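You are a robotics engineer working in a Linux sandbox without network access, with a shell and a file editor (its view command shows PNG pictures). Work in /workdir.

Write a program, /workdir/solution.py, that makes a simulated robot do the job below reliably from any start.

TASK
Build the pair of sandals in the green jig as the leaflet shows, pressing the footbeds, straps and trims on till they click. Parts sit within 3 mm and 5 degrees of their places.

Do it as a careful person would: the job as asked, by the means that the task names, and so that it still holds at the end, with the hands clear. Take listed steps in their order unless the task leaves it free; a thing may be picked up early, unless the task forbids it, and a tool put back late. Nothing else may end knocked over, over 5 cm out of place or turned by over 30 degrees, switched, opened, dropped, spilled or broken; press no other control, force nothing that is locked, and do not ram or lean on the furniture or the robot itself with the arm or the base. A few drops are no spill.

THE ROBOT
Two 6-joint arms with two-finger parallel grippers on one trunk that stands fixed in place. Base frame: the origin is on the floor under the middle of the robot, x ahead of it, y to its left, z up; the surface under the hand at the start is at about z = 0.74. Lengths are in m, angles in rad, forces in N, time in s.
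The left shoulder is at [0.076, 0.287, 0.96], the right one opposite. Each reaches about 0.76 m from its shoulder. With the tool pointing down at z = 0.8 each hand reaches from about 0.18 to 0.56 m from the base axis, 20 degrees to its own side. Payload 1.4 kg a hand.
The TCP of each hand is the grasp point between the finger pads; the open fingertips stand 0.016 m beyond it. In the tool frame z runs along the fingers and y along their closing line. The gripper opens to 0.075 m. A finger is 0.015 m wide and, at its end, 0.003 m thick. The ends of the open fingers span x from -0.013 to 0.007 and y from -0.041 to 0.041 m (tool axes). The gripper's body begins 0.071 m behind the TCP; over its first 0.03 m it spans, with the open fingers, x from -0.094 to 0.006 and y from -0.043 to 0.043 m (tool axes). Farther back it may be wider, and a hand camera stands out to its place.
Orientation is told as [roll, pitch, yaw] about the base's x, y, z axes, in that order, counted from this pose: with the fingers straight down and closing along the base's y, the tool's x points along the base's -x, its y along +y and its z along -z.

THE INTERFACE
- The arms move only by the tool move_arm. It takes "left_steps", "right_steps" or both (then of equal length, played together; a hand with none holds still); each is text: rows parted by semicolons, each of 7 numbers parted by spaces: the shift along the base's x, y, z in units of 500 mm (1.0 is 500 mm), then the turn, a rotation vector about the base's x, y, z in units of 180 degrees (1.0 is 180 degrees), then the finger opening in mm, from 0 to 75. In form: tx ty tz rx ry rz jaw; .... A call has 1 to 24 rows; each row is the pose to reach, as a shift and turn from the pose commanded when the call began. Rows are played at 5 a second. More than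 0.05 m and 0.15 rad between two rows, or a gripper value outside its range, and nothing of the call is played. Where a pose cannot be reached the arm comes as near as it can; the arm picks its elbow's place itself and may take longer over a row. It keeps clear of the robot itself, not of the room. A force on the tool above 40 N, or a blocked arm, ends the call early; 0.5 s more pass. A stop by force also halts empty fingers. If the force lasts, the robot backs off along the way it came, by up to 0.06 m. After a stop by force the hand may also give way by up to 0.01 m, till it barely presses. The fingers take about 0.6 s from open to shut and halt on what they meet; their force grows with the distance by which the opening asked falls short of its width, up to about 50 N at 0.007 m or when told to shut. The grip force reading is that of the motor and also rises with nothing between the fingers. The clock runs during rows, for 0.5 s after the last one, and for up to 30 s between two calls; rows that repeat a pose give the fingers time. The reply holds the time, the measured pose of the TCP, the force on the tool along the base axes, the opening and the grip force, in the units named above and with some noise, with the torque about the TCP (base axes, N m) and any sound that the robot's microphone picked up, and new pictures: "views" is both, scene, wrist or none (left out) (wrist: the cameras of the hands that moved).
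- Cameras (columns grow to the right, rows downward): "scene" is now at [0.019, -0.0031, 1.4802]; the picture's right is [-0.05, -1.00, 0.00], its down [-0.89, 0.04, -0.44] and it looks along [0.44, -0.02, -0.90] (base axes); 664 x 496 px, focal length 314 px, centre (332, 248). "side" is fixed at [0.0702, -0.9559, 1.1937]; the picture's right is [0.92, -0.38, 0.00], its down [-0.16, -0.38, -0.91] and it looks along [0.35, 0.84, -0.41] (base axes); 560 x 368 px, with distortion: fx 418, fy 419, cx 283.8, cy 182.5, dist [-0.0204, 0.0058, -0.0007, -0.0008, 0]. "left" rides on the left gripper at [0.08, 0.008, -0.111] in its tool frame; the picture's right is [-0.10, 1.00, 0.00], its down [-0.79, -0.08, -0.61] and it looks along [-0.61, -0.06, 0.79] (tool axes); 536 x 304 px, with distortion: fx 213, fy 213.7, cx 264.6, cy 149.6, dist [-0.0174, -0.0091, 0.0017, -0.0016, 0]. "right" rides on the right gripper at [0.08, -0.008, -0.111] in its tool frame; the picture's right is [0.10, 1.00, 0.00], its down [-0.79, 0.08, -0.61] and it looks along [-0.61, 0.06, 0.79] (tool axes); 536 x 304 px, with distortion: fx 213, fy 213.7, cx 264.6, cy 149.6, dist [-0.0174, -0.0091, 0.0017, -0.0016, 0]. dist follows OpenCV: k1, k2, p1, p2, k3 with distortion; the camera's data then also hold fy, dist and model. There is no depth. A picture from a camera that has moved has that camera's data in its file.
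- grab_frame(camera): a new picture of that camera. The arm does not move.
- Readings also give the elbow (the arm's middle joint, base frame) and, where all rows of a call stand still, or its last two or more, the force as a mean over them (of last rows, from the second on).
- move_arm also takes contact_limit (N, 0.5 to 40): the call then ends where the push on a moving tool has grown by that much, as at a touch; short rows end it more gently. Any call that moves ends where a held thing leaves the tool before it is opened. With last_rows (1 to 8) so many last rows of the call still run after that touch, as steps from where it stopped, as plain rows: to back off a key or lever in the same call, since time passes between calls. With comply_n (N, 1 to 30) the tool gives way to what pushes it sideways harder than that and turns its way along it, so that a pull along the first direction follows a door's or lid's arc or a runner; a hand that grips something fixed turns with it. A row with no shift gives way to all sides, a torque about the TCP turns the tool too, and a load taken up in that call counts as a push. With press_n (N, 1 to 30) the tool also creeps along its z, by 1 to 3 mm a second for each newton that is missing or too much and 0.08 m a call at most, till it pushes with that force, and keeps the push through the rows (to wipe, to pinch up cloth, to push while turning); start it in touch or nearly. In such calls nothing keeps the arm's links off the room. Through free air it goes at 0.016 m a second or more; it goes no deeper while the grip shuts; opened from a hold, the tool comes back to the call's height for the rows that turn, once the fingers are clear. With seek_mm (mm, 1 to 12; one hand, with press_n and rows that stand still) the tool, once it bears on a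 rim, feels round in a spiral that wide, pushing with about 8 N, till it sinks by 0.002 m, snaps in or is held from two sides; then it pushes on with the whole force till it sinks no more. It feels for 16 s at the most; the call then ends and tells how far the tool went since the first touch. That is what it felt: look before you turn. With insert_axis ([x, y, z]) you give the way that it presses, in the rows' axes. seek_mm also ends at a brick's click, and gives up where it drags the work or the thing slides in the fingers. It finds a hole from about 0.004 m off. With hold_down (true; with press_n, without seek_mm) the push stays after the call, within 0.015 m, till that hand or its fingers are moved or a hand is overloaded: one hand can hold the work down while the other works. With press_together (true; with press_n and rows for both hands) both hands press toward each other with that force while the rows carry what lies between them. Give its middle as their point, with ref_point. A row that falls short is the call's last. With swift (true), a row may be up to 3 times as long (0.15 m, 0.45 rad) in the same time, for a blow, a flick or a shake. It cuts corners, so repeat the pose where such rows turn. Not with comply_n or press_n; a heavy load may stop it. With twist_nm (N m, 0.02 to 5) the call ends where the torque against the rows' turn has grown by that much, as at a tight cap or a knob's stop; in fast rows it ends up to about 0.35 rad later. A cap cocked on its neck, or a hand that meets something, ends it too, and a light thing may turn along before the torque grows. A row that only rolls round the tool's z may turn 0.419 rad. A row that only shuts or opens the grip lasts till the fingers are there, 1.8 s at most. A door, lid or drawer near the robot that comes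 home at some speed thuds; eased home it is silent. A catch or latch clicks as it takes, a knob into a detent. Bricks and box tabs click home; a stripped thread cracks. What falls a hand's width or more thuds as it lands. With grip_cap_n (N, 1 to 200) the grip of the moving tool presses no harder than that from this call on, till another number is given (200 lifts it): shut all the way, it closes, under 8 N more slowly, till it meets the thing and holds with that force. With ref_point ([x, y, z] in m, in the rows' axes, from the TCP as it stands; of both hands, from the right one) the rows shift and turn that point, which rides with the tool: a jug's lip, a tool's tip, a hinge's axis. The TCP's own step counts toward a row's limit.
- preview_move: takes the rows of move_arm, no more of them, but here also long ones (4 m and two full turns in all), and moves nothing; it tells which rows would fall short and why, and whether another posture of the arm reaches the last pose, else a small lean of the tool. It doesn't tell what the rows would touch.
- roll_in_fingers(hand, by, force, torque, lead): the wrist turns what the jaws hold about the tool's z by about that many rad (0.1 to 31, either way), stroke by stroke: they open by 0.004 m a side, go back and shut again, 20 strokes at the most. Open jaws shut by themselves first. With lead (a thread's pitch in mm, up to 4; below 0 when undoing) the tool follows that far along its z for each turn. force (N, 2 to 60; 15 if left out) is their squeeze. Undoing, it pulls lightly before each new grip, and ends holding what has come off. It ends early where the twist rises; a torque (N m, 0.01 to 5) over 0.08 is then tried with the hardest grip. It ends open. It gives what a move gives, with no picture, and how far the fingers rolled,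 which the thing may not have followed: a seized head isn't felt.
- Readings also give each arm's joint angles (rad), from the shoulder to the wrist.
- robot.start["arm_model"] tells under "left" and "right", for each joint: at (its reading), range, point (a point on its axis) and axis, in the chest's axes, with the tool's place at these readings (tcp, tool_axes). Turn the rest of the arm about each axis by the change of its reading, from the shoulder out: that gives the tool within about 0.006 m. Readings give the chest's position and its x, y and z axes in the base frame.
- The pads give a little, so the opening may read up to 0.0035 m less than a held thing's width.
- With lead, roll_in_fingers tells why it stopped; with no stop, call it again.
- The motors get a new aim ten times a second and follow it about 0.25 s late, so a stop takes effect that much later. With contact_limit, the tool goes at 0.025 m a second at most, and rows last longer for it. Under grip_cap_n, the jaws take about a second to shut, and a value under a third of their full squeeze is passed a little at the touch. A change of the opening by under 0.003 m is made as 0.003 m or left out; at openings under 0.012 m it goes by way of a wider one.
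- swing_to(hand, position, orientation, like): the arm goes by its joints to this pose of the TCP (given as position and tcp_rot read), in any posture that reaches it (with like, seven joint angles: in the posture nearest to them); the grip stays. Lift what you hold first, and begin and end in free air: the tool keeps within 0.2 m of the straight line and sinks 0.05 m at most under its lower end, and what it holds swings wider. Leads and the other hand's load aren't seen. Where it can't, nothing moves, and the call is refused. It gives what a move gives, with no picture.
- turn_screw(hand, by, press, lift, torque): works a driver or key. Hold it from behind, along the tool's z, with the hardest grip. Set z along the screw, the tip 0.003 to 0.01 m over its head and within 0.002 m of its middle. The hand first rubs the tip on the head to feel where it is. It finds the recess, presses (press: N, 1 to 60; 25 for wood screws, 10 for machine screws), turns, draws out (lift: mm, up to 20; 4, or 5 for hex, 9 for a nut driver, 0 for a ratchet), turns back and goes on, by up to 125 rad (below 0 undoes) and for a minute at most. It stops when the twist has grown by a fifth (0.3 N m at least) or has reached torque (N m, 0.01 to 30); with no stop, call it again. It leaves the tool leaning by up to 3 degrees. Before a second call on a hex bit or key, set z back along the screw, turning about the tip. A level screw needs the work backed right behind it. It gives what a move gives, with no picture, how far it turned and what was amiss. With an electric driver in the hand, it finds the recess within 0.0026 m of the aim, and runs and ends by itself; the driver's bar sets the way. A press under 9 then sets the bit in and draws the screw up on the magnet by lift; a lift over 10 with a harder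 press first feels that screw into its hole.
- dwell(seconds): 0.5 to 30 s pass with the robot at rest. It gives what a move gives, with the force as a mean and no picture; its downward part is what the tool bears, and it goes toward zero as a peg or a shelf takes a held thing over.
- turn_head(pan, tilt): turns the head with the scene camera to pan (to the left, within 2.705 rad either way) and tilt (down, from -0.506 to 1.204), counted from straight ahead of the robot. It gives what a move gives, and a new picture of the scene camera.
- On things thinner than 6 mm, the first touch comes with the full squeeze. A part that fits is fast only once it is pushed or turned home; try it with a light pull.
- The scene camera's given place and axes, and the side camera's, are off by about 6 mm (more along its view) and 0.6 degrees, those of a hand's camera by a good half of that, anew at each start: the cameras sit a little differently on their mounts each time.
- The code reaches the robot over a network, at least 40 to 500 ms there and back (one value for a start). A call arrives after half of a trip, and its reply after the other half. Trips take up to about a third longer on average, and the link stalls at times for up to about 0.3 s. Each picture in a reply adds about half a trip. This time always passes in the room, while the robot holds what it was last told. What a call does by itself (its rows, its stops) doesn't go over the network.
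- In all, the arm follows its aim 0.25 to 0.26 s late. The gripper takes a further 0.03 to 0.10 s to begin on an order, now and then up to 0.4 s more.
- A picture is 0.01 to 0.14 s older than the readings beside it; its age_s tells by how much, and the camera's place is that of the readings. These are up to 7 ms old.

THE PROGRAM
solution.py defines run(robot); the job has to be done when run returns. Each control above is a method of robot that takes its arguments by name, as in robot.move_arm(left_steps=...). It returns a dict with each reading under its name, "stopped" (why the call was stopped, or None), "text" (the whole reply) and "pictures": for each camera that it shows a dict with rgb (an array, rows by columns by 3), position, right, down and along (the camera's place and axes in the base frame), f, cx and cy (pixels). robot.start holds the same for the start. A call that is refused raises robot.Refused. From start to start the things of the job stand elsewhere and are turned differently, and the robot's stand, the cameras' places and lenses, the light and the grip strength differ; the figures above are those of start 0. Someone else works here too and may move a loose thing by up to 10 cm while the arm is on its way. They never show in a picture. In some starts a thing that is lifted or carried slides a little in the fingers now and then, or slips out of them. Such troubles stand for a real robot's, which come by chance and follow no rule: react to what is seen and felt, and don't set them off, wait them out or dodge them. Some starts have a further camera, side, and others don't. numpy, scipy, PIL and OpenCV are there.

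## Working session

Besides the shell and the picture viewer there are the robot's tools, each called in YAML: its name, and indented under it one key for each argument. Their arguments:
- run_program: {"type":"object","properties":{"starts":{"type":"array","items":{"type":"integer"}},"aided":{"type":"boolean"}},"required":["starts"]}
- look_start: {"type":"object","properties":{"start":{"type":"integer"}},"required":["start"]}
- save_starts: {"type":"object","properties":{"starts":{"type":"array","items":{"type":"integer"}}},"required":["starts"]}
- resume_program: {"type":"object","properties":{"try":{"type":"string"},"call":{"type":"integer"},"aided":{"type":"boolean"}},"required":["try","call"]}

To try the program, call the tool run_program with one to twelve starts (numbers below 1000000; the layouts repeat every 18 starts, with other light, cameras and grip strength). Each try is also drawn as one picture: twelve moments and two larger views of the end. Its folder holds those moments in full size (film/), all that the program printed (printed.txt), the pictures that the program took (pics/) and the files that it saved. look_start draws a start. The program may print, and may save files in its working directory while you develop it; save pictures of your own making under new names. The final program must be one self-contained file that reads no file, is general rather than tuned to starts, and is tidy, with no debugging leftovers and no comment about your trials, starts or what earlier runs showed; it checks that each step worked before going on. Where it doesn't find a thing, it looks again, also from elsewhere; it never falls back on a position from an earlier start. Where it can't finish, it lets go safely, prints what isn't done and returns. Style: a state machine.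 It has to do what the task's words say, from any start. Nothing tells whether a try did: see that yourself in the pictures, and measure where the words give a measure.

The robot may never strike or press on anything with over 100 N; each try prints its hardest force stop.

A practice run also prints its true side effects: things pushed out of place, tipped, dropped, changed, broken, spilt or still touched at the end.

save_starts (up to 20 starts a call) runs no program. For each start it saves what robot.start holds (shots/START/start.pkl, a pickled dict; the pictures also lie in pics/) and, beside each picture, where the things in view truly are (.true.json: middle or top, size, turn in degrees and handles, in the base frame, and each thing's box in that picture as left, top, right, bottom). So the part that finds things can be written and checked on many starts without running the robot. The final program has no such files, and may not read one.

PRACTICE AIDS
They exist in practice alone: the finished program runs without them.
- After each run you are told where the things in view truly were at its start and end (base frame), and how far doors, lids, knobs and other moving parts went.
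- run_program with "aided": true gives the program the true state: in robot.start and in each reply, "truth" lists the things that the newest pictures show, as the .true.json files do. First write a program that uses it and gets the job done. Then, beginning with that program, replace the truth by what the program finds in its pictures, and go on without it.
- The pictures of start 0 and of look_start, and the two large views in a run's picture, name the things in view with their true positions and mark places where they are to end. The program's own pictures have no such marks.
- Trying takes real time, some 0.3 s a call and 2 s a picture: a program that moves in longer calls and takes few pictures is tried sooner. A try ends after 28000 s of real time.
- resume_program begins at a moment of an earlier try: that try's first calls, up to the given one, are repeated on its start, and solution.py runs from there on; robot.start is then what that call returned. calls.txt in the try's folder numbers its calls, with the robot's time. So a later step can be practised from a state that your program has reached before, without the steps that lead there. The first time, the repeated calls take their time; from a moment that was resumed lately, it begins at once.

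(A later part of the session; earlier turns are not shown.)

View /workdir/runs/002_start1/pics/000_scene.png

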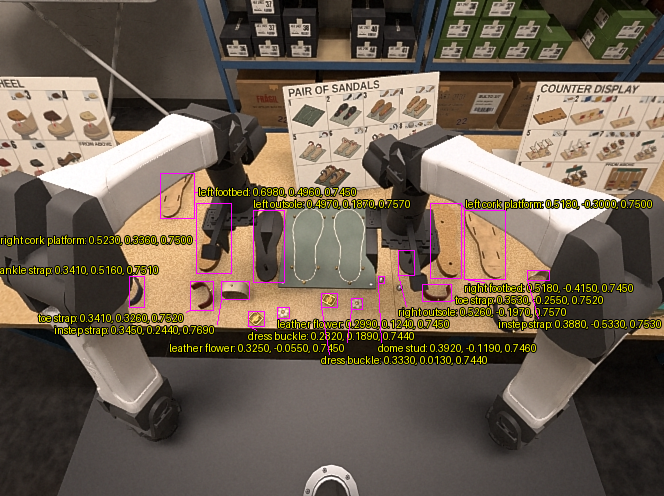

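```bash
cd /workdir; mkdir -p v; cat > show.py <<'E'
import sys
from PIL import Image
def crop(src,box,scale,dst):
    im=Image.open(src).convert('RGB')
    if box: im=im.crop(box)
    im=im.resize((int(im.width*scale),int(im.height*scale)),Image.LANCZOS); im.save(dst)
if __name__=='__main__':
    src=sys.argv[1]; scale=float(sys.argv[2]); dst=sys.argv[3]
    box=tuple(map(int,sys.argv[4:8])) or None
    crop(src,box,scale,dst)
E
python3 show.py shots/1/pics/000_scene.png 8 v/a.png 275 65 450 205
python3 show.py shots/0/pics/000_side.png 3 v/b.png
python3 - <<'E'
import json,glob
for s in range(18):
    th={}
    for c in ['scene','left','right','side']:
        try: d=json.load(open(f'shots/{s}/pics/000_{c}.true.json'))
        except Exception as e: continue
        for t in d['things']: th[(t['name'],tuple(t['centre']))]=t
    print('---',s,len(th))
    for k in sorted(th): t=th[k]; print('  ',t['name'],t['centre'],t['size'],t['yaw'],t['tilt'],t['foot_top_z'],{a:b for a,b in t.items() if a not in('name','centre','size','yaw','tilt','foot_top_z','box')} or '')
E
```

```text
--- 0 16
   ankle strap [0.227, 0.324, 0.751] [0.062, 0.022, 0.076] -97.0 90 [0.74, 0.762] 
   dome stud [0.23, -0.117, 0.746] [0.016, 0.016, 0.012] 153.0 0 [0.74, 0.752] 
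   dress buckle [0.236, -0.057, 0.744] [0.034, 0.029, 0.009] -48.0 0 [0.74, 0.749] 
   dress buckle [0.293, -0.115, 0.744] [0.034, 0.029, 0.009] 89.0 0 [0.74, 0.749] 
   instep strap [0.269, -0.342, 0.753] [0.063, 0.026, 0.058] 71.0 90 [0.74, 0.766] 
   instep strap [0.309, 0.164, 0.753] [0.063, 0.026, 0.058] -52.0 90 [0.74, 0.766] 
   leather flower [0.25, -0.193, 0.745] [0.027, 0.027, 0.01] -96.0 0 [0.74, 0.749] 
   leather flower [0.288, 0.079, 0.745] [0.027, 0.027, 0.01] 137.0 0 [0.74, 0.749] 
   left cork platform [0.464, -0.336, 0.75] [0.086, 0.235, 0.02] -108.0 0 [0.74, 0.76] 
   left footbed [0.499, 0.523, 0.745] [0.086, 0.235, 0.011] -177.0 0 [0.74, 0.751] 
   left outsole [0.492, 0.138, 0.757] [0.086, 0.235, 0.035] -82.0 0 [0.74, 0.775] 
   right cork platform [0.471, 0.29, 0.75] [0.086, 0.235, 0.02] -82.0 0 [0.74, 0.76] 
   right footbed [0.639, -0.48, 0.745] [0.086, 0.235, 0.011] -88.0 0 [0.74, 0.751] 
   right outsole [0.415, -0.197, 0.757] [0.086, 0.235, 0.035] -93.0 0 [0.74, 0.775] 
   toe strap [0.279, 0.019, 0.752] [0.065, 0.024, 0.042] 174.0 90 [0.74, 0.764] 
   toe strap [0.292, 0.423, 0.752] [0.065, 0.024, 0.042] 61.0 90 [0.74, 0.764] 
--- 1 16
   ankle strap [0.341, 0.516, 0.751] [0.062, 0.022, 0.076] -71.0 90 [0.74, 0.762] 
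   dome stud [0.392, -0.119, 0.746] [0.016, 0.016, 0.012] 112.0 0 [0.74, 0.752] 
   dress buckle [0.282, 0.189, 0.744] [0.034, 0.029, 0.009] 52.0 0 [0.74, 0.749] 
   dress buckle [0.333, 0.013, 0.744] [0.034, 0.029, 0.009] -118.0 0 [0.74, 0.749] 
   instep strap [0.345, 0.244, 0.769] [0.063, 0.026, 0.058] -90.0 0 [0.74, 0.798] 
   instep strap [0.388, -0.533, 0.753] [0.063, 0.026, 0.058] 25.0 90 [0.74, 0.766] 
   leather flower [0.299, 0.124, 0.745] [0.027, 0.027, 0.01] -70.0 0 [0.74, 0.749] 
   leather flower [0.325, -0.055, 0.745] [0.027, 0.027, 0.01] -169.0 0 [0.74, 0.749] 
   left cork platform [0.518, -0.3, 0.75] [0.086, 0.235, 0.02] -90.0 0 [0.74, 0.76] 
   left footbed [0.698, 0.496, 0.745] [0.086, 0.235, 0.011] -86.0 0 [0.74, 0.751] 
   left outsole [0.497, 0.187, 0.757] [0.086, 0.235, 0.035] -85.0 0 [0.74, 0.775] 
   right cork platform [0.523, 0.336, 0.75] [0.086, 0.235, 0.02] -91.0 0 [0.74, 0.76] 
   right footbed [0.518, -0.415, 0.745] [0.086, 0.235, 0.011] -90.0 0 [0.74, 0.751] 
   right outsole [0.526, -0.197, 0.757] [0.086, 0.235, 0.035] -89.0 0 [0.74, 0.775] 
   toe strap [0.341, 0.326, 0.752] [0.065, 0.024, 0.042] 31.0 90 [0.74, 0.764] 
   toe strap [0.353, -0.255, 0.752] [0.065, 0.024, 0.042] -90.0 90 [0.74, 0.764] 
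--- 2 16
   ankle strap [0.277, 0.525, 0.751] [0.062, 0.022, 0.076] 107.0 90 [0.74, 0.762] 
   dome stud [0.381, 0.384, 0.746] [0.016, 0.016, 0.012] -15.0 0 [0.74, 0.752] 
   dress buckle [0.266, -0.025, 0.744] [0.034, 0.029, 0.009] 119.0 0 [0.74, 0.749] 
   dress buckle [0.301, 0.181, 0.744] [0.034, 0.029, 0.009] -95.0 0 [0.74, 0.749] 
   instep strap [0.311, 0.307, 0.753] [0.063, 0.026, 0.058] 160.0 90 [0.74, 0.766] 
   instep strap [0.363, -0.488, 0.753] [0.063, 0.026, 0.058] -177.0 90 [0.74, 0.766] 
   leather flower [0.284, -0.124, 0.745] [0.027, 0.027, 0.01] 108.0 0 [0.74, 0.749] 
   leather flower [0.423, 0.293, 0.745] [0.027, 0.027, 0.01] -33.0 0 [0.74, 0.749] 
   left cork platform [0.467, -0.288, 0.75] [0.086, 0.235, 0.02] -88.0 0 [0.74, 0.76] 
   left footbed [0.529, 0.529, 0.745] [0.086, 0.235, 0.011] 25.0 0 [0.74, 0.751] 
   left outsole [0.509, 0.184, 0.757] [0.086, 0.235, 0.035] 85.0 0 [0.74, 0.775] 
   right cork platform [0.609, 0.328, 0.75] [0.086, 0.235, 0.02] -86.0 0 [0.74, 0.76] 
   right footbed [0.531, -0.45, 0.745] [0.086, 0.235, 0.011] -88.0 0 [0.74, 0.751] 
   right outsole [0.449, -0.164, 0.757] [0.086, 0.235, 0.035] -98.0 0 [0.74, 0.775] 
   toe strap [0.264, -0.24, 0.761] [0.065, 0.024, 0.042] -63.0 0 [0.74, 0.782] 
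   toe strap [0.37, 0.467, 0.752] [0.065, 0.024, 0.042] 107.0 90 [0.74, 0.764] 
--- 3 16
   ankle strap [0.262, 0.515, 0.751] [0.062, 0.022, 0.076] -52.0 90 [0.74, 0.762] 
   dome stud [0.278, 0.043, 0.746] [0.016, 0.016, 0.012] -61.0 0 [0.74, 0.752] 
   dress buckle [0.251, 0.257, 0.744] [0.034, 0.029, 0.009] 88.0 0 [0.74, 0.749] 
   dress buckle [0.267, 0.148, 0.744] [0.034, 0.029, 0.009] -23.0 0 [0.74, 0.749] 
   instep strap [0.295, 0.244, 0.769] [0.063, 0.026, 0.058] -90.0 0 [0.74, 0.798] 
   instep strap [0.375, -0.522, 0.753] [0.063, 0.026, 0.058] 178.0 90 [0.74, 0.766] 
   leather flower [0.313, -0.363, 0.745] [0.027, 0.027, 0.01] 131.0 0 [0.74, 0.749] 
   leather flower [0.353, 0.355, 0.745] [0.027, 0.027, 0.01] 125.0 0 [0.74, 0.749] 
   left cork platform [0.468, -0.3, 0.75] [0.086, 0.235, 0.02] -90.0 0 [0.74, 0.76] 
   left footbed [0.567, 0.485, 0.745] [0.086, 0.235, 0.011] -76.0 0 [0.74, 0.751] 
   left outsole [0.447, 0.193, 0.757] [0.086, 0.235, 0.035] -79.0 0 [0.74, 0.775] 
   right cork platform [0.52, 0.337, 0.75] [0.086, 0.235, 0.02] -86.0 0 [0.74, 0.76] 
   right footbed [0.567, -0.418, 0.745] [0.086, 0.235, 0.011] -97.0 0 [0.74, 0.751] 
   right outsole [0.457, -0.181, 0.757] [0.086, 0.235, 0.035] -88.0 0 [0.74, 0.775] 
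   toe strap [0.269, -0.173, 0.752] [0.065, 0.024, 0.042] -64.0 90 [0.74, 0.764] 
   toe strap [0.269, 0.359, 0.752] [0.065, 0.024, 0.042] -57.0 90 [0.74, 0.764] 
--- 4 16
   ankle strap [0.602, 0.633, 0.751] [0.062, 0.022, 0.076] -136.0 90 [0.74, 0.762] 
   dome stud [0.382, 0.049, 0.746] [0.016, 0.016, 0.012] -11.0 0 [0.74, 0.752] 
   dress buckle [0.334, 0.047, 0.744] [0.034, 0.029, 0.009] 179.0 0 [0.74, 0.749] 
   dress buckle [0.457, 0.389, 0.744] [0.034, 0.029, 0.009] 59.0 0 [0.74, 0.749] 
   instep strap [0.373, 0.327, 0.753] [0.063, 0.026, 0.058] -107.0 90 [0.74, 0.766] 
   instep strap [0.451, -0.457, 0.753] [0.063, 0.026, 0.058] 123.0 90 [0.74, 0.766] 
   leather flower [0.392, 0.456, 0.745] [0.027, 0.027, 0.01] -68.0 0 [0.74, 0.749] 
   leather flower [0.407, -0.113, 0.745] [0.027, 0.027, 0.01] -147.0 0 [0.74, 0.749] 
   left cork platform [0.571, -0.251, 0.75] [0.086, 0.235, 0.02] -91.0 0 [0.74, 0.76] 
   left footbed [0.558, 0.505, 0.745] [0.086, 0.235, 0.011] -90.0 0 [0.74, 0.751] 
   left outsole [0.6, 0.278, 0.757] [0.086, 0.235, 0.035] 82.0 0 [0.74, 0.775] 
   right cork platform [0.657, 0.4, 0.75] [0.086, 0.235, 0.02] 91.0 0 [0.74, 0.76] 
   right footbed [0.568, -0.365, 0.745] [0.086, 0.235, 0.011] -90.0 0 [0.74, 0.751] 
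   right outsole [0.576, -0.116, 0.757] [0.086, 0.235, 0.035] 92.0 0 [0.74, 0.775] 
   toe strap [0.377, -0.204, 0.752] [0.065, 0.024, 0.042] -59.0 90 [0.74, 0.764] 
   toe strap [0.399, 0.225, 0.752] [0.065, 0.024, 0.042] -112.0 90 [0.74, 0.764] 
--- 5 16
   ankle strap [0.386, 0.445, 0.751] [0.062, 0.022, 0.076] 20.0 90 [0.74, 0.762] 
   dome stud [0.278, 0.4, 0.746] [0.016, 0.016, 0.012] -61.0 0 [0.74, 0.752] 
   dress buckle [0.246, 0.009, 0.744] [0.034, 0.029, 0.009] -77.0 0 [0.74, 0.749] 
   dress buckle [0.271, 0.097, 0.744] [0.034, 0.029, 0.009] -45.0 0 [0.74, 0.749] 
   instep strap [0.259, 0.325, 0.753] [0.063, 0.026, 0.058] -58.0 90 [0.74, 0.766] 
   instep strap [0.28, -0.266, 0.753] [0.063, 0.026, 0.058] -177.0 90 [0.74, 0.766] 
   leather flower [0.283, 0.179, 0.745] [0.027, 0.027, 0.01] -111.0 0 [0.74, 0.749] 
   leather flower [0.366, 0.286, 0.745] [0.027, 0.027, 0.01] 131.0 0 [0.74, 0.749] 
   left cork platform [0.482, -0.223, 0.75] [0.086, 0.235, 0.02] -97.0 0 [0.74, 0.76] 
   left footbed [0.525, 0.575, 0.745] [0.086, 0.235, 0.011] 86.0 0 [0.74, 0.751] 
   left outsole [0.53, 0.258, 0.757] [0.086, 0.235, 0.035] 106.0 0 [0.74, 0.775] 
   right cork platform [0.605, 0.427, 0.75] [0.086, 0.235, 0.02] 92.0 0 [0.74, 0.76] 
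   right footbed [0.447, -0.353, 0.745] [0.086, 0.235, 0.011] -91.0 0 [0.74, 0.751] 
   right outsole [0.476, -0.107, 0.757] [0.086, 0.235, 0.035] -90.0 0 [0.74, 0.775] 
   toe strap [0.305, -0.185, 0.752] [0.065, 0.024, 0.042] 91.0 90 [0.74, 0.764] 
   toe strap [0.356, 0.361, 0.752] [0.065, 0.024, 0.042] -101.0 90 [0.74, 0.764] 
--- 6 16
   ankle strap [0.292, 0.289, 0.751] [0.062, 0.022, 0.076] 69.0 90 [0.74, 0.762] 
   dome stud [0.251, 0.15, 0.746] [0.016, 0.016, 0.012] 52.0 0 [0.74, 0.752] 
   dress buckle [0.253, 0.078, 0.744] [0.034, 0.029, 0.009] -61.0 0 [0.74, 0.749] 
   dress buckle [0.277, -0.169, 0.744] [0.034, 0.029, 0.009] 128.0 0 [0.74, 0.749] 
   instep strap [0.254, 0.422, 0.753] [0.063, 0.026, 0.058] -73.0 90 [0.74, 0.766] 
   instep strap [0.286, -0.396, 0.753] [0.063, 0.026, 0.058] -122.0 90 [0.74, 0.766] 
   leather flower [0.283, 0.026, 0.745] [0.027, 0.027, 0.01] -88.0 0 [0.74, 0.749] 
   leather flower [0.306, 0.164, 0.745] [0.027, 0.027, 0.01] 78.0 0 [0.74, 0.749] 
   left cork platform [0.468, -0.35, 0.75] [0.086, 0.235, 0.02] -90.0 0 [0.74, 0.76] 
   left footbed [0.441, 0.403, 0.745] [0.086, 0.235, 0.011] -93.0 0 [0.74, 0.751] 
   left outsole [0.475, 0.157, 0.757] [0.086, 0.235, 0.035] -106.0 0 [0.74, 0.775] 
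   right cork platform [0.48, 0.292, 0.75] [0.086, 0.235, 0.02] -91.0 0 [0.74, 0.76] 
   right footbed [0.496, -0.466, 0.745] [0.086, 0.235, 0.011] -98.0 0 [0.74, 0.751] 
   right outsole [0.485, -0.244, 0.757] [0.086, 0.235, 0.035] -92.0 0 [0.74, 0.775] 
   toe strap [0.31, -0.257, 0.752] [0.065, 0.024, 0.042] -177.0 90 [0.74, 0.764] 
   toe strap [0.565, 0.523, 0.752] [0.065, 0.024, 0.042] -92.0 90 [0.74, 0.764] 
--- 7 16
   ankle strap [0.39, 0.334, 0.751] [0.062, 0.022, 0.076] 78.0 90 [0.74, 0.762] 
   dome stud [0.353, 0.21, 0.746] [0.016, 0.016, 0.012] 8.0 0 [0.74, 0.752] 
   dress buckle [0.312, 0.026, 0.744] [0.034, 0.029, 0.009] -58.0 0 [0.74, 0.749] 
   dress buckle [0.318, -0.166, 0.744] [0.034, 0.029, 0.009] 176.0 0 [0.74, 0.749] 
   instep strap [0.292, 0.25, 0.753] [0.063, 0.026, 0.058] 100.0 90 [0.74, 0.766] 
   instep strap [0.343, -0.626, 0.753] [0.063, 0.026, 0.058] 166.0 90 [0.74, 0.766] 
   leather flower [0.386, -0.328, 0.745] [0.027, 0.027, 0.01] -154.0 0 [0.74, 0.749] 
   leather flower [0.386, 0.065, 0.745] [0.027, 0.027, 0.01] 106.0 0 [0.74, 0.749] 
   left cork platform [0.526, -0.41, 0.75] [0.086, 0.235, 0.02] -88.0 0 [0.74, 0.76] 
   left footbed [0.598, 0.367, 0.745] [0.086, 0.235, 0.011] -88.0 0 [0.74, 0.751] 
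   left outsole [0.565, 0.1, 0.757] [0.086, 0.235, 0.035] -95.0 0 [0.74, 0.775] 
   right cork platform [0.545, 0.216, 0.75] [0.086, 0.235, 0.02] -91.0 0 [0.74, 0.76] 
   right footbed [0.518, -0.515, 0.745] [0.086, 0.235, 0.011] -90.0 0 [0.74, 0.751] 
   right outsole [0.584, -0.279, 0.757] [0.086, 0.235, 0.035] -96.0 0 [0.74, 0.775] 
   toe strap [0.348, -0.537, 0.752] [0.065, 0.024, 0.042] -15.0 90 [0.74, 0.764] 
   toe strap [0.43, 0.421, 0.752] [0.065, 0.024, 0.042] 94.0 90 [0.74, 0.764] 
--- 8 16
   ankle strap [0.35, 0.546, 0.751] [0.062, 0.022, 0.076] -132.0 90 [0.74, 0.762] 
   dome stud [0.28, 0.14, 0.746] [0.016, 0.016, 0.012] 86.0 0 [0.74, 0.752] 
   dress buckle [0.236, 0.276, 0.744] [0.034, 0.029, 0.009] -55.0 0 [0.74, 0.749] 
   dress buckle [0.26, 0.069, 0.744] [0.034, 0.029, 0.009] 165.0 0 [0.74, 0.749] 
   instep strap [0.276, -0.479, 0.753] [0.063, 0.026, 0.058] 2.0 90 [0.74, 0.766] 
   instep strap [0.302, 0.196, 0.769] [0.063, 0.026, 0.058] -88.0 0 [0.74, 0.798] 
   leather flower [0.279, 0.457, 0.745] [0.027, 0.027, 0.01] 106.0 0 [0.74, 0.749] 
   leather flower [0.317, -0.339, 0.745] [0.027, 0.027, 0.01] 47.0 0 [0.74, 0.749] 
   left cork platform [0.487, -0.336, 0.75] [0.086, 0.235, 0.02] -109.0 0 [0.74, 0.76] 
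   left footbed [0.549, 0.525, 0.745] [0.086, 0.235, 0.011] -112.0 0 [0.74, 0.751] 
   left outsole [0.462, 0.218, 0.757] [0.086, 0.235, 0.035] -86.0 0 [0.74, 0.775] 
   right cork platform [0.468, 0.342, 0.75] [0.086, 0.235, 0.02] -96.0 0 [0.74, 0.76] 
   right footbed [0.446, -0.501, 0.745] [0.086, 0.235, 0.011] -89.0 0 [0.74, 0.751] 
   right outsole [0.468, -0.185, 0.757] [0.086, 0.235, 0.035] -90.0 0 [0.74, 0.775] 
   toe strap [0.288, 0.362, 0.752] [0.065, 0.024, 0.042] -76.0 90 [0.74, 0.764] 
   toe strap [0.296, -0.258, 0.752] [0.065, 0.024, 0.042] -103.0 90 [0.74, 0.764] 
--- 9 16
   ankle strap [0.195, 0.251, 0.751] [0.062, 0.022, 0.076] -82.0 90 [0.74, 0.762] 
   dome stud [0.203, -0.191, 0.746] [0.016, 0.016, 0.012] -89.0 0 [0.74, 0.752] 
   dress buckle [0.223, -0.119, 0.744] [0.034, 0.029, 0.009] -66.0 0 [0.74, 0.749] 
   dress buckle [0.265, -0.269, 0.744] [0.034, 0.029, 0.009] 28.0 0 [0.74, 0.749] 
   instep strap [0.216, -0.439, 0.753] [0.063, 0.026, 0.058] 177.0 90 [0.74, 0.766] 
   instep strap [0.229, 0.154, 0.753] [0.063, 0.026, 0.058] -83.0 90 [0.74, 0.766] 
   leather flower [0.195, -0.267, 0.745] [0.027, 0.027, 0.01] 147.0 0 [0.74, 0.749] 
   leather flower [0.331, 0.246, 0.745] [0.027, 0.027, 0.01] 142.0 0 [0.74, 0.749] 
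   left cork platform [0.418, -0.4, 0.75] [0.086, 0.235, 0.02] -90.0 0 [0.74, 0.76] 
   left footbed [0.453, 0.375, 0.745] [0.086, 0.235, 0.011] -100.0 0 [0.74, 0.751] 
   left outsole [0.4, 0.106, 0.757] [0.086, 0.235, 0.035] -81.0 0 [0.74, 0.775] 
   right cork platform [0.495, 0.241, 0.75] [0.086, 0.235, 0.02] -89.0 0 [0.74, 0.76] 
   right footbed [0.461, -0.516, 0.745] [0.086, 0.235, 0.011] -91.0 0 [0.74, 0.751] 
   right outsole [0.426, -0.261, 0.757] [0.086, 0.235, 0.035] -83.0 0 [0.74, 0.775] 
   toe strap [0.246, 0.401, 0.752] [0.065, 0.024, 0.042] 106.0 90 [0.74, 0.764] 
   toe strap [0.259, -0.346, 0.752] [0.065, 0.024, 0.042] 89.0 90 [0.74, 0.764] 
--- 10 16
   ankle strap [0.243, 0.54, 0.751] [0.062, 0.022, 0.076] 92.0 90 [0.74, 0.762] 
   dome stud [0.196, 0.144, 0.746] [0.016, 0.016, 0.012] -44.0 0 [0.74, 0.752] 
   dress buckle [0.183, -0.249, 0.744] [0.034, 0.029, 0.009] -138.0 0 [0.74, 0.749] 
   dress buckle [0.251, 0.21, 0.744] [0.034, 0.029, 0.009] 159.0 0 [0.74, 0.749] 
   instep strap [0.199, 0.297, 0.753] [0.063, 0.026, 0.058] 92.0 90 [0.74, 0.766] 
   instep strap [0.285, -0.434, 0.753] [0.063, 0.026, 0.058] 141.0 90 [0.74, 0.766] 
   leather flower [0.245, -0.005, 0.745] [0.027, 0.027, 0.01] -147.0 0 [0.74, 0.749] 
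   leather flower [0.275, -0.331, 0.745] [0.027, 0.027, 0.01] 117.0 0 [0.74, 0.749] 
   left cork platform [0.418, -0.25, 0.75] [0.086, 0.235, 0.02] -90.0 0 [0.74, 0.76] 
   left footbed [0.448, 0.624, 0.745] [0.086, 0.235, 0.011] -12.0 0 [0.74, 0.751] 
   left outsole [0.424, 0.28, 0.757] [0.086, 0.235, 0.035] -86.0 0 [0.74, 0.775] 
   right cork platform [0.418, 0.39, 0.75] [0.086, 0.235, 0.02] -90.0 0 [0.74, 0.76] 
   right footbed [0.478, -0.364, 0.745] [0.086, 0.235, 0.011] -92.0 0 [0.74, 0.751] 
   right outsole [0.408, -0.095, 0.757] [0.086, 0.235, 0.035] -95.0 0 [0.74, 0.775] 
   toe strap [0.246, 0.401, 0.752] [0.065, 0.024, 0.042] -13.0 90 [0.74, 0.764] 
   toe strap [0.252, -0.231, 0.752] [0.065, 0.024, 0.042] -113.0 90 [0.74, 0.764] 
--- 11 16
   ankle strap [0.461, 0.419, 0.751] [0.062, 0.022, 0.076] -57.0 90 [0.74, 0.762] 
   dome stud [0.341, -0.144, 0.746] [0.016, 0.016, 0.012] 134.0 0 [0.74, 0.752] 
   dress buckle [0.343, 0.007, 0.744] [0.034, 0.029, 0.009] 8.0 0 [0.74, 0.749] 
   dress buckle [0.41, 0.184, 0.744] [0.034, 0.029, 0.009] -143.0 0 [0.74, 0.749] 
   instep strap [0.347, 0.219, 0.753] [0.063, 0.026, 0.058] -87.0 90 [0.74, 0.766] 
   instep strap [0.371, -0.365, 0.753] [0.063, 0.026, 0.058] 18.0 90 [0.74, 0.766] 
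   leather flower [0.35, -0.046, 0.745] [0.027, 0.027, 0.01] 105.0 0 [0.74, 0.749] 
   leather flower [0.401, 0.08, 0.745] [0.027, 0.027, 0.01] -70.0 0 [0.74, 0.749] 
   left cork platform [0.55, -0.335, 0.75] [0.086, 0.235, 0.02] -93.0 0 [0.74, 0.76] 
   left footbed [0.627, 0.485, 0.745] [0.086, 0.235, 0.011] -155.0 0 [0.74, 0.751] 
   left outsole [0.568, 0.175, 0.757] [0.086, 0.235, 0.035] -90.0 0 [0.74, 0.775] 
   right cork platform [0.607, 0.286, 0.75] [0.086, 0.235, 0.02] 93.0 0 [0.74, 0.76] 
   right footbed [0.614, -0.498, 0.745] [0.086, 0.235, 0.011] -94.0 0 [0.74, 0.751] 
   right outsole [0.551, -0.216, 0.757] [0.086, 0.235, 0.035] -89.0 0 [0.74, 0.775] 
   toe strap [0.36, 0.439, 0.752] [0.065, 0.024, 0.042] 168.0 90 [0.74, 0.764] 
   toe strap [0.393, -0.24, 0.752] [0.065, 0.024, 0.042] -87.0 90 [0.74, 0.764] 
--- 12 16
   ankle strap [0.232, 0.439, 0.751] [0.062, 0.022, 0.076] 74.0 90 [0.74, 0.762] 
   dome stud [0.245, 0.354, 0.746] [0.016, 0.016, 0.012] -133.0 0 [0.74, 0.752] 
   dress buckle [0.18, 0.012, 0.744] [0.034, 0.029, 0.009] 141.0 0 [0.74, 0.749] 
   dress buckle [0.193, -0.149, 0.744] [0.034, 0.029, 0.009] -30.0 0 [0.74, 0.749] 
   instep strap [0.182, -0.447, 0.753] [0.063, 0.026, 0.058] 91.0 90 [0.74, 0.766] 
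   instep strap [0.198, 0.161, 0.753] [0.063, 0.026, 0.058] 175.0 90 [0.74, 0.766] 
   leather flower [0.179, 0.279, 0.745] [0.027, 0.027, 0.01] 157.0 0 [0.74, 0.749] 
   leather flower [0.208, -0.343, 0.745] [0.027, 0.027, 0.01] -177.0 0 [0.74, 0.749] 
   left cork platform [0.417, -0.353, 0.75] [0.086, 0.235, 0.02] 97.0 0 [0.74, 0.76] 
   left footbed [0.419, 0.495, 0.745] [0.086, 0.235, 0.011] 20.0 0 [0.74, 0.751] 
   left outsole [0.37, 0.137, 0.757] [0.086, 0.235, 0.035] -89.0 0 [0.74, 0.775] 
   right cork platform [0.453, 0.288, 0.75] [0.086, 0.235, 0.02] 99.0 0 [0.74, 0.76] 
   right footbed [0.357, -0.517, 0.745] [0.086, 0.235, 0.011] 108.0 0 [0.74, 0.751] 
   right outsole [0.403, -0.229, 0.757] [0.086, 0.235, 0.035] -88.0 0 [0.74, 0.775] 
   toe strap [0.213, -0.27, 0.752] [0.065, 0.024, 0.042] 22.0 90 [0.74, 0.764] 
   toe strap [0.267, 0.251, 0.752] [0.065, 0.024, 0.042] 130.0 90 [0.74, 0.764] 
--- 13 16
   ankle strap [0.362, 0.474, 0.751] [0.062, 0.022, 0.076] 34.0 90 [0.74, 0.762] 
   dome stud [0.527, 0.153, 0.746] [0.016, 0.016, 0.012] 87.0 0 [0.74, 0.752] 
   dress buckle [0.313, -0.125, 0.744] [0.034, 0.029, 0.009] -115.0 0 [0.74, 0.749] 
   dress buckle [0.313, 0.059, 0.744] [0.034, 0.029, 0.009] -119.0 0 [0.74, 0.749] 
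   instep strap [0.339, -0.44, 0.753] [0.063, 0.026, 0.058] 4.0 90 [0.74, 0.766] 
   instep strap [0.345, 0.268, 0.753] [0.063, 0.026, 0.058] -8.0 90 [0.74, 0.766] 
   leather flower [0.303, 0.143, 0.745] [0.027, 0.027, 0.01] 83.0 0 [0.74, 0.749] 
   leather flower [0.325, -0.347, 0.745] [0.027, 0.027, 0.01] -57.0 0 [0.74, 0.749] 
   left cork platform [0.519, -0.311, 0.75] [0.086, 0.235, 0.02] -90.0 0 [0.74, 0.76] 
   left footbed [0.549, 0.488, 0.745] [0.086, 0.235, 0.011] -86.0 0 [0.74, 0.751] 
   left outsole [0.518, 0.225, 0.757] [0.086, 0.235, 0.035] -90.0 0 [0.74, 0.775] 
   right cork platform [0.544, 0.348, 0.75] [0.086, 0.235, 0.02] -88.0 0 [0.74, 0.76] 
   right footbed [0.518, -0.415, 0.745] [0.086, 0.235, 0.011] -90.0 0 [0.74, 0.751] 
   right outsole [0.518, -0.185, 0.757] [0.086, 0.235, 0.035] -90.0 0 [0.74, 0.775] 
   toe strap [0.336, -0.253, 0.752] [0.065, 0.024, 0.042] 22.0 90 [0.74, 0.764] 
   toe strap [0.337, 0.361, 0.761] [0.065, 0.024, 0.042] -121.0 0 [0.74, 0.782] 
--- 14 16
   ankle strap [0.282, 0.373, 0.751] [0.062, 0.022, 0.076] -153.0 90 [0.74, 0.762] 
   dome stud [0.284, 0.16, 0.746] [0.016, 0.016, 0.012] 45.0 0 [0.74, 0.752] 
   dress buckle [0.241, -0.122, 0.744] [0.034, 0.029, 0.009] -78.0 0 [0.74, 0.749] 
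   dress buckle [0.253, -0.333, 0.744] [0.034, 0.029, 0.009] 95.0 0 [0.74, 0.749] 
   instep strap [0.211, 0.101, 0.753] [0.063, 0.026, 0.058] -108.0 90 [0.74, 0.766] 
   instep strap [0.333, -0.559, 0.753] [0.063, 0.026, 0.058] -4.0 90 [0.74, 0.766] 
   leather flower [0.197, -0.19, 0.745] [0.027, 0.027, 0.01] -43.0 0 [0.74, 0.749] 
   leather flower [0.322, 0.217, 0.745] [0.027, 0.027, 0.01] -161.0 0 [0.74, 0.749] 
   left cork platform [0.483, -0.406, 0.75] [0.086, 0.235, 0.02] -87.0 0 [0.74, 0.76] 
   left footbed [0.484, 0.485, 0.745] [0.086, 0.235, 0.011] -179.0 0 [0.74, 0.751] 
   left outsole [0.445, 0.11, 0.757] [0.086, 0.235, 0.035] -95.0 0 [0.74, 0.775] 
   right cork platform [0.605, 0.259, 0.75] [0.086, 0.235, 0.02] 101.0 0 [0.74, 0.76] 
   right footbed [0.562, -0.531, 0.745] [0.086, 0.235, 0.011] -92.0 0 [0.74, 0.751] 
   right outsole [0.444, -0.283, 0.757] [0.086, 0.235, 0.035] -96.0 0 [0.74, 0.775] 
   toe strap [0.225, 0.248, 0.752] [0.065, 0.024, 0.042] -128.0 90 [0.74, 0.764] 
   toe strap [0.262, -0.23, 0.752] [0.065, 0.024, 0.042] -153.0 90 [0.74, 0.764] 
--- 15 16
   ankle strap [0.299, 0.361, 0.751] [0.062, 0.022, 0.076] 72.0 90 [0.74, 0.762] 
   dome stud [0.298, -0.057, 0.746] [0.016, 0.016, 0.012] 77.0 0 [0.74, 0.752] 
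   dress buckle [0.25, -0.015, 0.744] [0.034, 0.029, 0.009] 109.0 0 [0.74, 0.749] 
   dress buckle [0.328, 0.174, 0.744] [0.034, 0.029, 0.009] 154.0 0 [0.74, 0.749] 
   instep strap [0.271, 0.504, 0.753] [0.063, 0.026, 0.058] 102.0 90 [0.74, 0.766] 
   instep strap [0.306, -0.382, 0.753] [0.063, 0.026, 0.058] -144.0 90 [0.74, 0.766] 
   leather flower [0.303, -0.267, 0.745] [0.027, 0.027, 0.01] 108.0 0 [0.74, 0.749] 
   leather flower [0.321, 0.235, 0.745] [0.027, 0.027, 0.01] 60.0 0 [0.74, 0.749] 
   left cork platform [0.522, -0.335, 0.75] [0.086, 0.235, 0.02] -111.0 0 [0.74, 0.76] 
   left footbed [0.59, 0.478, 0.745] [0.086, 0.235, 0.011] -91.0 0 [0.74, 0.751] 
   left outsole [0.485, 0.216, 0.757] [0.086, 0.235, 0.035] -90.0 0 [0.74, 0.775] 
   right cork platform [0.474, 0.334, 0.75] [0.086, 0.235, 0.02] -85.0 0 [0.74, 0.76] 
   right footbed [0.509, -0.496, 0.745] [0.086, 0.235, 0.011] -90.0 0 [0.74, 0.751] 
   right outsole [0.494, -0.157, 0.757] [0.086, 0.235, 0.035] -85.0 0 [0.74, 0.775] 
   toe strap [0.252, 0.238, 0.752] [0.065, 0.024, 0.042] -97.0 90 [0.74, 0.764] 
   toe strap [0.312, -0.174, 0.752] [0.065, 0.024, 0.042] 70.0 90 [0.74, 0.764] 
--- 16 16
   ankle strap [0.247, 0.367, 0.751] [0.062, 0.022, 0.076] 73.0 90 [0.74, 0.762] 
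   dome stud [0.236, 0.09, 0.746] [0.016, 0.016, 0.012] 109.0 0 [0.74, 0.752] 
   dress buckle [0.199, -0.017, 0.744] [0.034, 0.029, 0.009] 80.0 0 [0.74, 0.749] 
   dress buckle [0.203, -0.129, 0.744] [0.034, 0.029, 0.009] 11.0 0 [0.74, 0.749] 
   instep strap [0.292, -0.569, 0.753] [0.063, 0.026, 0.058] 89.0 90 [0.74, 0.766] 
   instep strap [0.333, 0.488, 0.753] [0.063, 0.026, 0.058] -86.0 90 [0.74, 0.766] 
   leather flower [0.249, 0.149, 0.745] [0.027, 0.027, 0.01] 157.0 0 [0.74, 0.749] 
   leather flower [0.289, -0.465, 0.745] [0.027, 0.027, 0.01] 176.0 0 [0.74, 0.749] 
   left cork platform [0.418, -0.35, 0.75] [0.086, 0.235, 0.02] -90.0 0 [0.74, 0.76] 
   left footbed [0.466, 0.481, 0.745] [0.086, 0.235, 0.011] 154.0 0 [0.74, 0.751] 
   left outsole [0.418, 0.175, 0.757] [0.086, 0.235, 0.035] -90.0 0 [0.74, 0.775] 
   right cork platform [0.432, 0.286, 0.75] [0.086, 0.235, 0.02] -92.0 0 [0.74, 0.76] 
   right footbed [0.444, -0.455, 0.745] [0.086, 0.235, 0.011] -91.0 0 [0.74, 0.751] 
   right outsole [0.442, -0.238, 0.757] [0.086, 0.235, 0.035] -94.0 0 [0.74, 0.775] 
   toe strap [0.226, 0.262, 0.752] [0.065, 0.024, 0.042] -62.0 90 [0.74, 0.764] 
   toe strap [0.246, -0.214, 0.752] [0.065, 0.024, 0.042] 18.0 90 [0.74, 0.764] 
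--- 17 16
   ankle strap [0.215, 0.217, 0.751] [0.062, 0.022, 0.076] 110.0 90 [0.74, 0.762] 
   dome stud [0.23, -0.036, 0.746] [0.016, 0.016, 0.012] 0.0 0 [0.74, 0.752] 
   dress buckle [0.209, 0.142, 0.744] [0.034, 0.029, 0.009] 171.0 0 [0.74, 0.749] 
   dress buckle [0.214, -0.161, 0.744] [0.034, 0.029, 0.009] -152.0 0 [0.74, 0.749] 
   instep strap [0.245, -0.482, 0.753] [0.063, 0.026, 0.058] -2.0 90 [0.74, 0.766] 
   instep strap [0.301, 0.376, 0.753] [0.063, 0.026, 0.058] -76.0 90 [0.74, 0.766] 
   leather flower [0.199, -0.255, 0.745] [0.027, 0.027, 0.01] -15.0 0 [0.74, 0.749] 
   leather flower [0.221, 0.477, 0.745] [0.027, 0.027, 0.01] -131.0 0 [0.74, 0.749] 
   left cork platform [0.451, -0.244, 0.75] [0.086, 0.235, 0.02] -90.0 0 [0.74, 0.76] 
   left footbed [0.401, 0.56, 0.745] [0.086, 0.235, 0.011] -89.0 0 [0.74, 0.751] 
   left outsole [0.446, 0.232, 0.757] [0.086, 0.235, 0.035] -84.0 0 [0.74, 0.775] 
   right cork platform [0.473, 0.373, 0.75] [0.086, 0.235, 0.02] -90.0 0 [0.74, 0.76] 
   right footbed [0.449, -0.397, 0.745] [0.086, 0.235, 0.011] -97.0 0 [0.74, 0.751] 
   right outsole [0.416, -0.12, 0.757] [0.086, 0.235, 0.035] -98.0 0 [0.74, 0.775] 
   toe strap [0.214, -0.363, 0.752] [0.065, 0.024, 0.042] 76.0 90 [0.74, 0.764] 
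   toe strap [0.231, 0.567, 0.752] [0.065, 0.024, 0.042] 172.0 90 [0.74, 0.764] 
```

View /workdir/v/a.png

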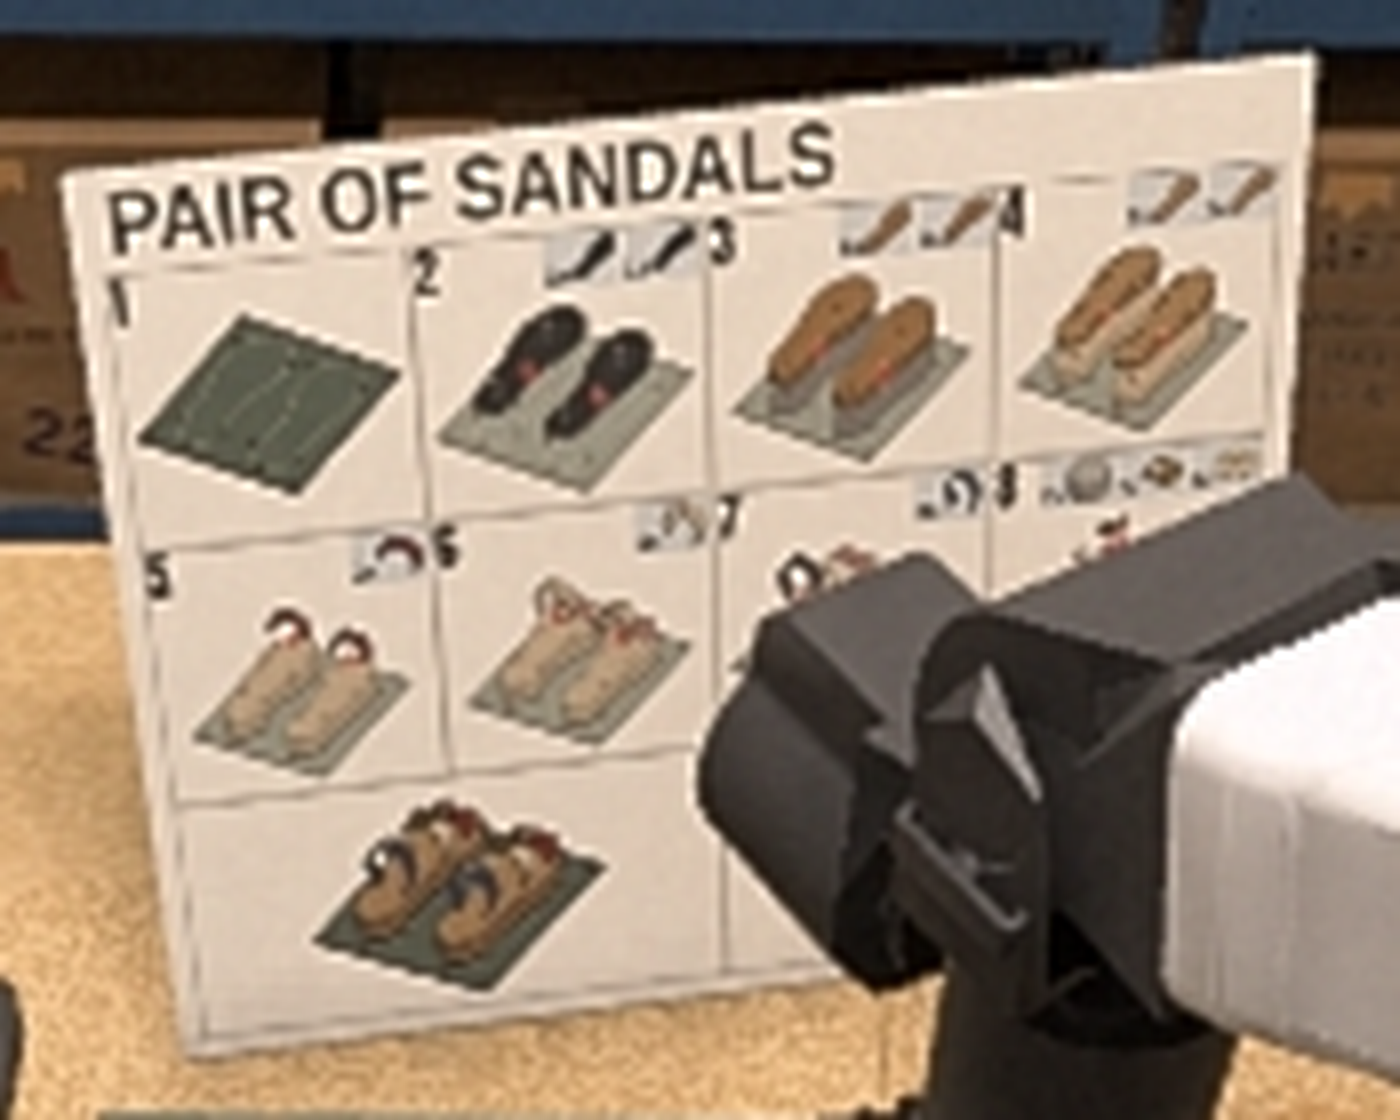

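View /workdir/v/b.png

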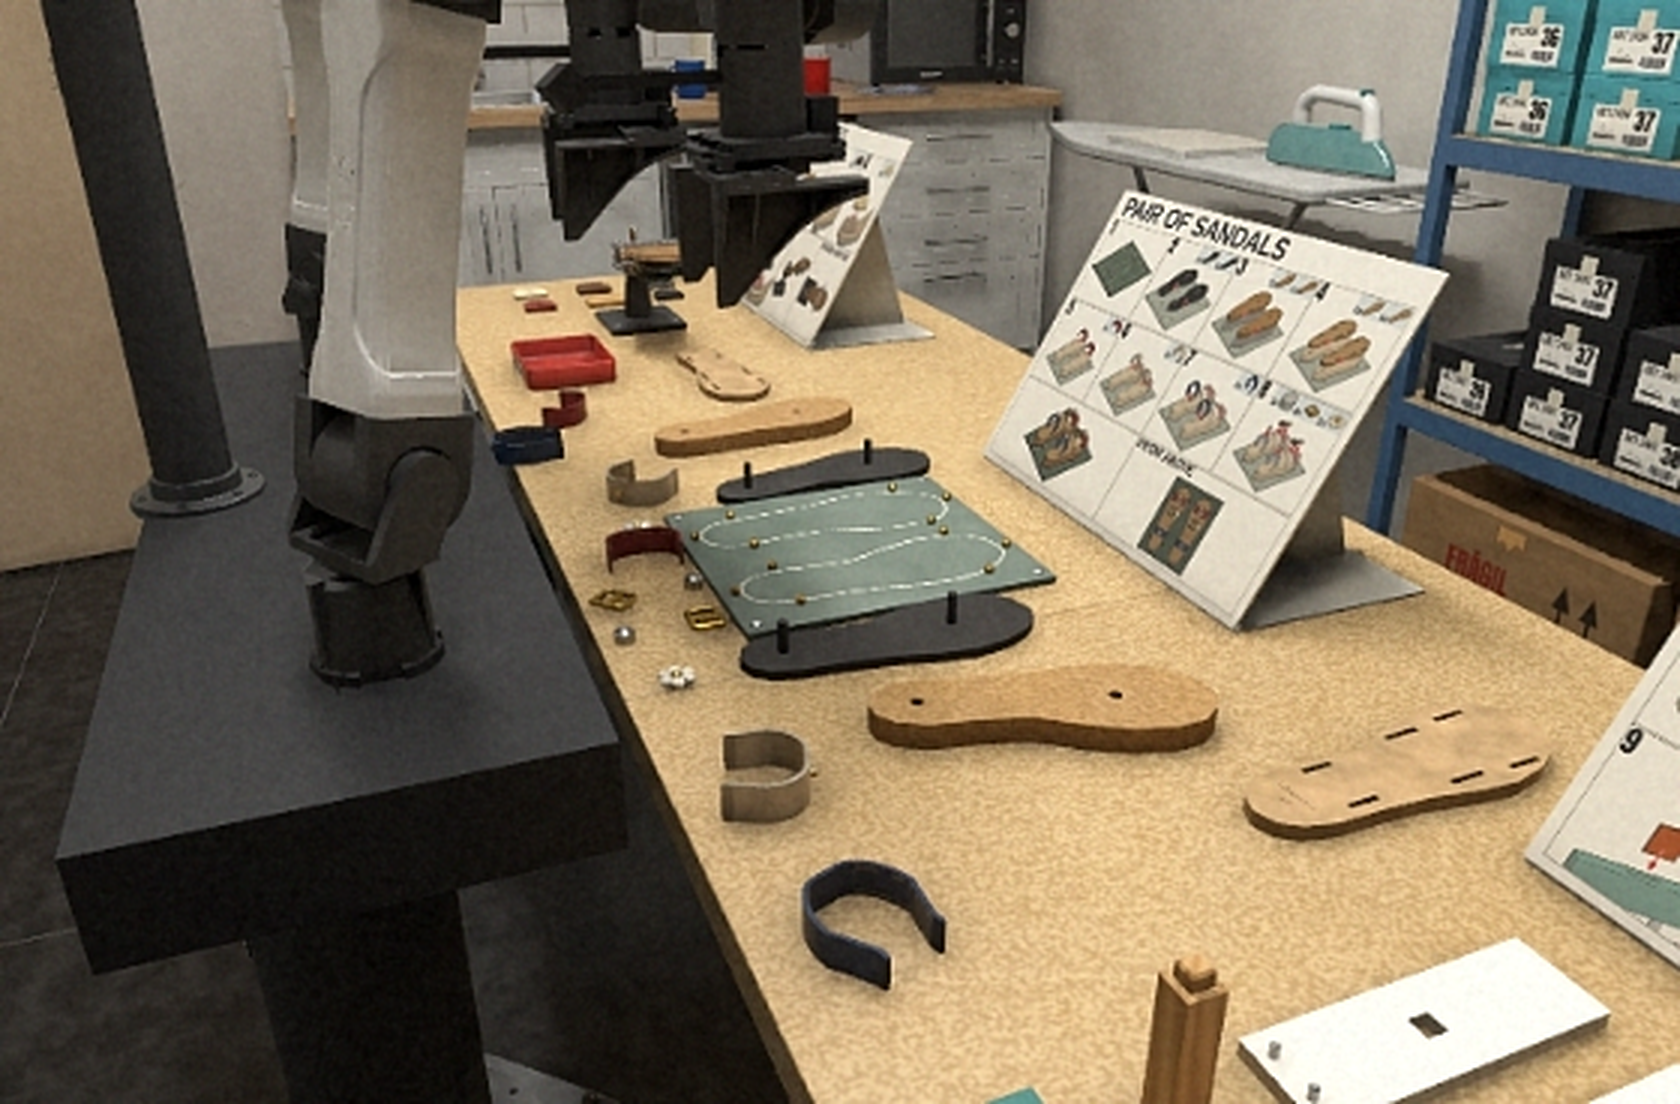

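```bash
cd /workdir; cat > k1.py <<'E'
import pickle, numpy as np
from scipy.spatial.transform import Rotation as Ro
np.set_printoptions(precision=4,suppress=True)
for s in [0,1,5]:
  d=pickle.load(open(f'shots/{s}/start.pkl','rb'))
  for h in ['left','right']:
    m=d['arm_model'][h]
    ref=np.array([0,0,0,np.pi/2,0,np.pi/2,0])
    R=np.eye(3);t=np.zeros(3)
    pts=[];ax=[]
    for i in range(7):
        p=np.array(m['point'][i]);a=np.array(m['axis'][i])
        if i==2: continue
        a/=np.linalg.norm(a)
        pts.append(R@p+t);ax.append(R@a)
        Ri=Ro.from_rotvec(a*(ref[i]-m['at'][i])).as_matrix()
        t=t+R@(p-Ri@p);R=R@Ri
    print(s,h,d['chest position']);
    if s==0:print(np.hstack([pts,ax]))
    print(R@np.array(m['tcp'])+t, (R@np.array(m['tool_axes']).T).ravel())
E
python3 k1.py
python3 - <<'E'
from PIL import Image
W=Image.new('RGB',(664*3,496*2))
for i,s in enumerate([4,7,10,12,14,17]):
    W.paste(Image.open(f'/workdir/shots/{s}/pics/000_scene.png'),(664*(i%3),496*(i//3)))
W.save('/workdir/v/a.png')
E
```

```text
0 left [-0.0001, -0.0001, 0.9598]
[[ 0.06    0.3    -0.0409  0.      0.     -1.    ]
 [ 0.08    0.3    -0.      0.      1.      0.    ]
 [ 0.08    0.3     0.264   0.      1.     -0.    ]
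 [ 0.325   0.3     0.324   0.      1.     -0.    ]
 [ 0.399   0.3     0.3634 -0.      0.      1.    ]
 [ 0.4343  0.3     0.324  -1.      0.0001 -0.0001]]
[0.5653 0.3    0.2799] [ 0.0001  0.0001  1.      0.0001  1.     -0.0001 -1.      0.0001  0.0001]
0 right [-0.0001, -0.0001, 0.9598]
[[ 0.06   -0.3    -0.0409  0.      0.      1.    ]
 [ 0.08   -0.3    -0.      0.0001  1.      0.    ]
 [ 0.08   -0.3     0.264   0.0001  1.      0.    ]
 [ 0.3249 -0.3     0.324   0.0001  1.     -0.    ]
 [ 0.3989 -0.3     0.3635  0.0001 -0.     -1.    ]
 [ 0.4342 -0.3     0.324   1.     -0.0001  0.0002]]
[ 0.5652 -0.3     0.2801] [ 0.0001  0.0001  1.      0.0001  1.     -0.0001 -1.     -0.      0.0002]
1 left [0.0001, -0.0001, 0.9599]
[0.5653 0.3    0.28  ] [ 0.     -0.      1.     -0.0001  1.      0.     -1.     -0.0001  0.    ]
1 right [0.0001, -0.0001, 0.9599]
[ 0.5653 -0.3     0.2801] [-0.0001 -0.      1.      0.      1.      0.0001 -1.      0.     -0.0001]
5 left [-0.0, -0.0001, 0.9601]
[0.5654 0.3    0.28  ] [ 0.0001  0.0001  1.      0.      1.     -0.0001 -1.      0.      0.0001]
5 right [-0.0, -0.0001, 0.9601]
[ 0.5652 -0.3     0.2799] [-0. -0.  1.  0.  1.  0. -1. -0. -0.]
```

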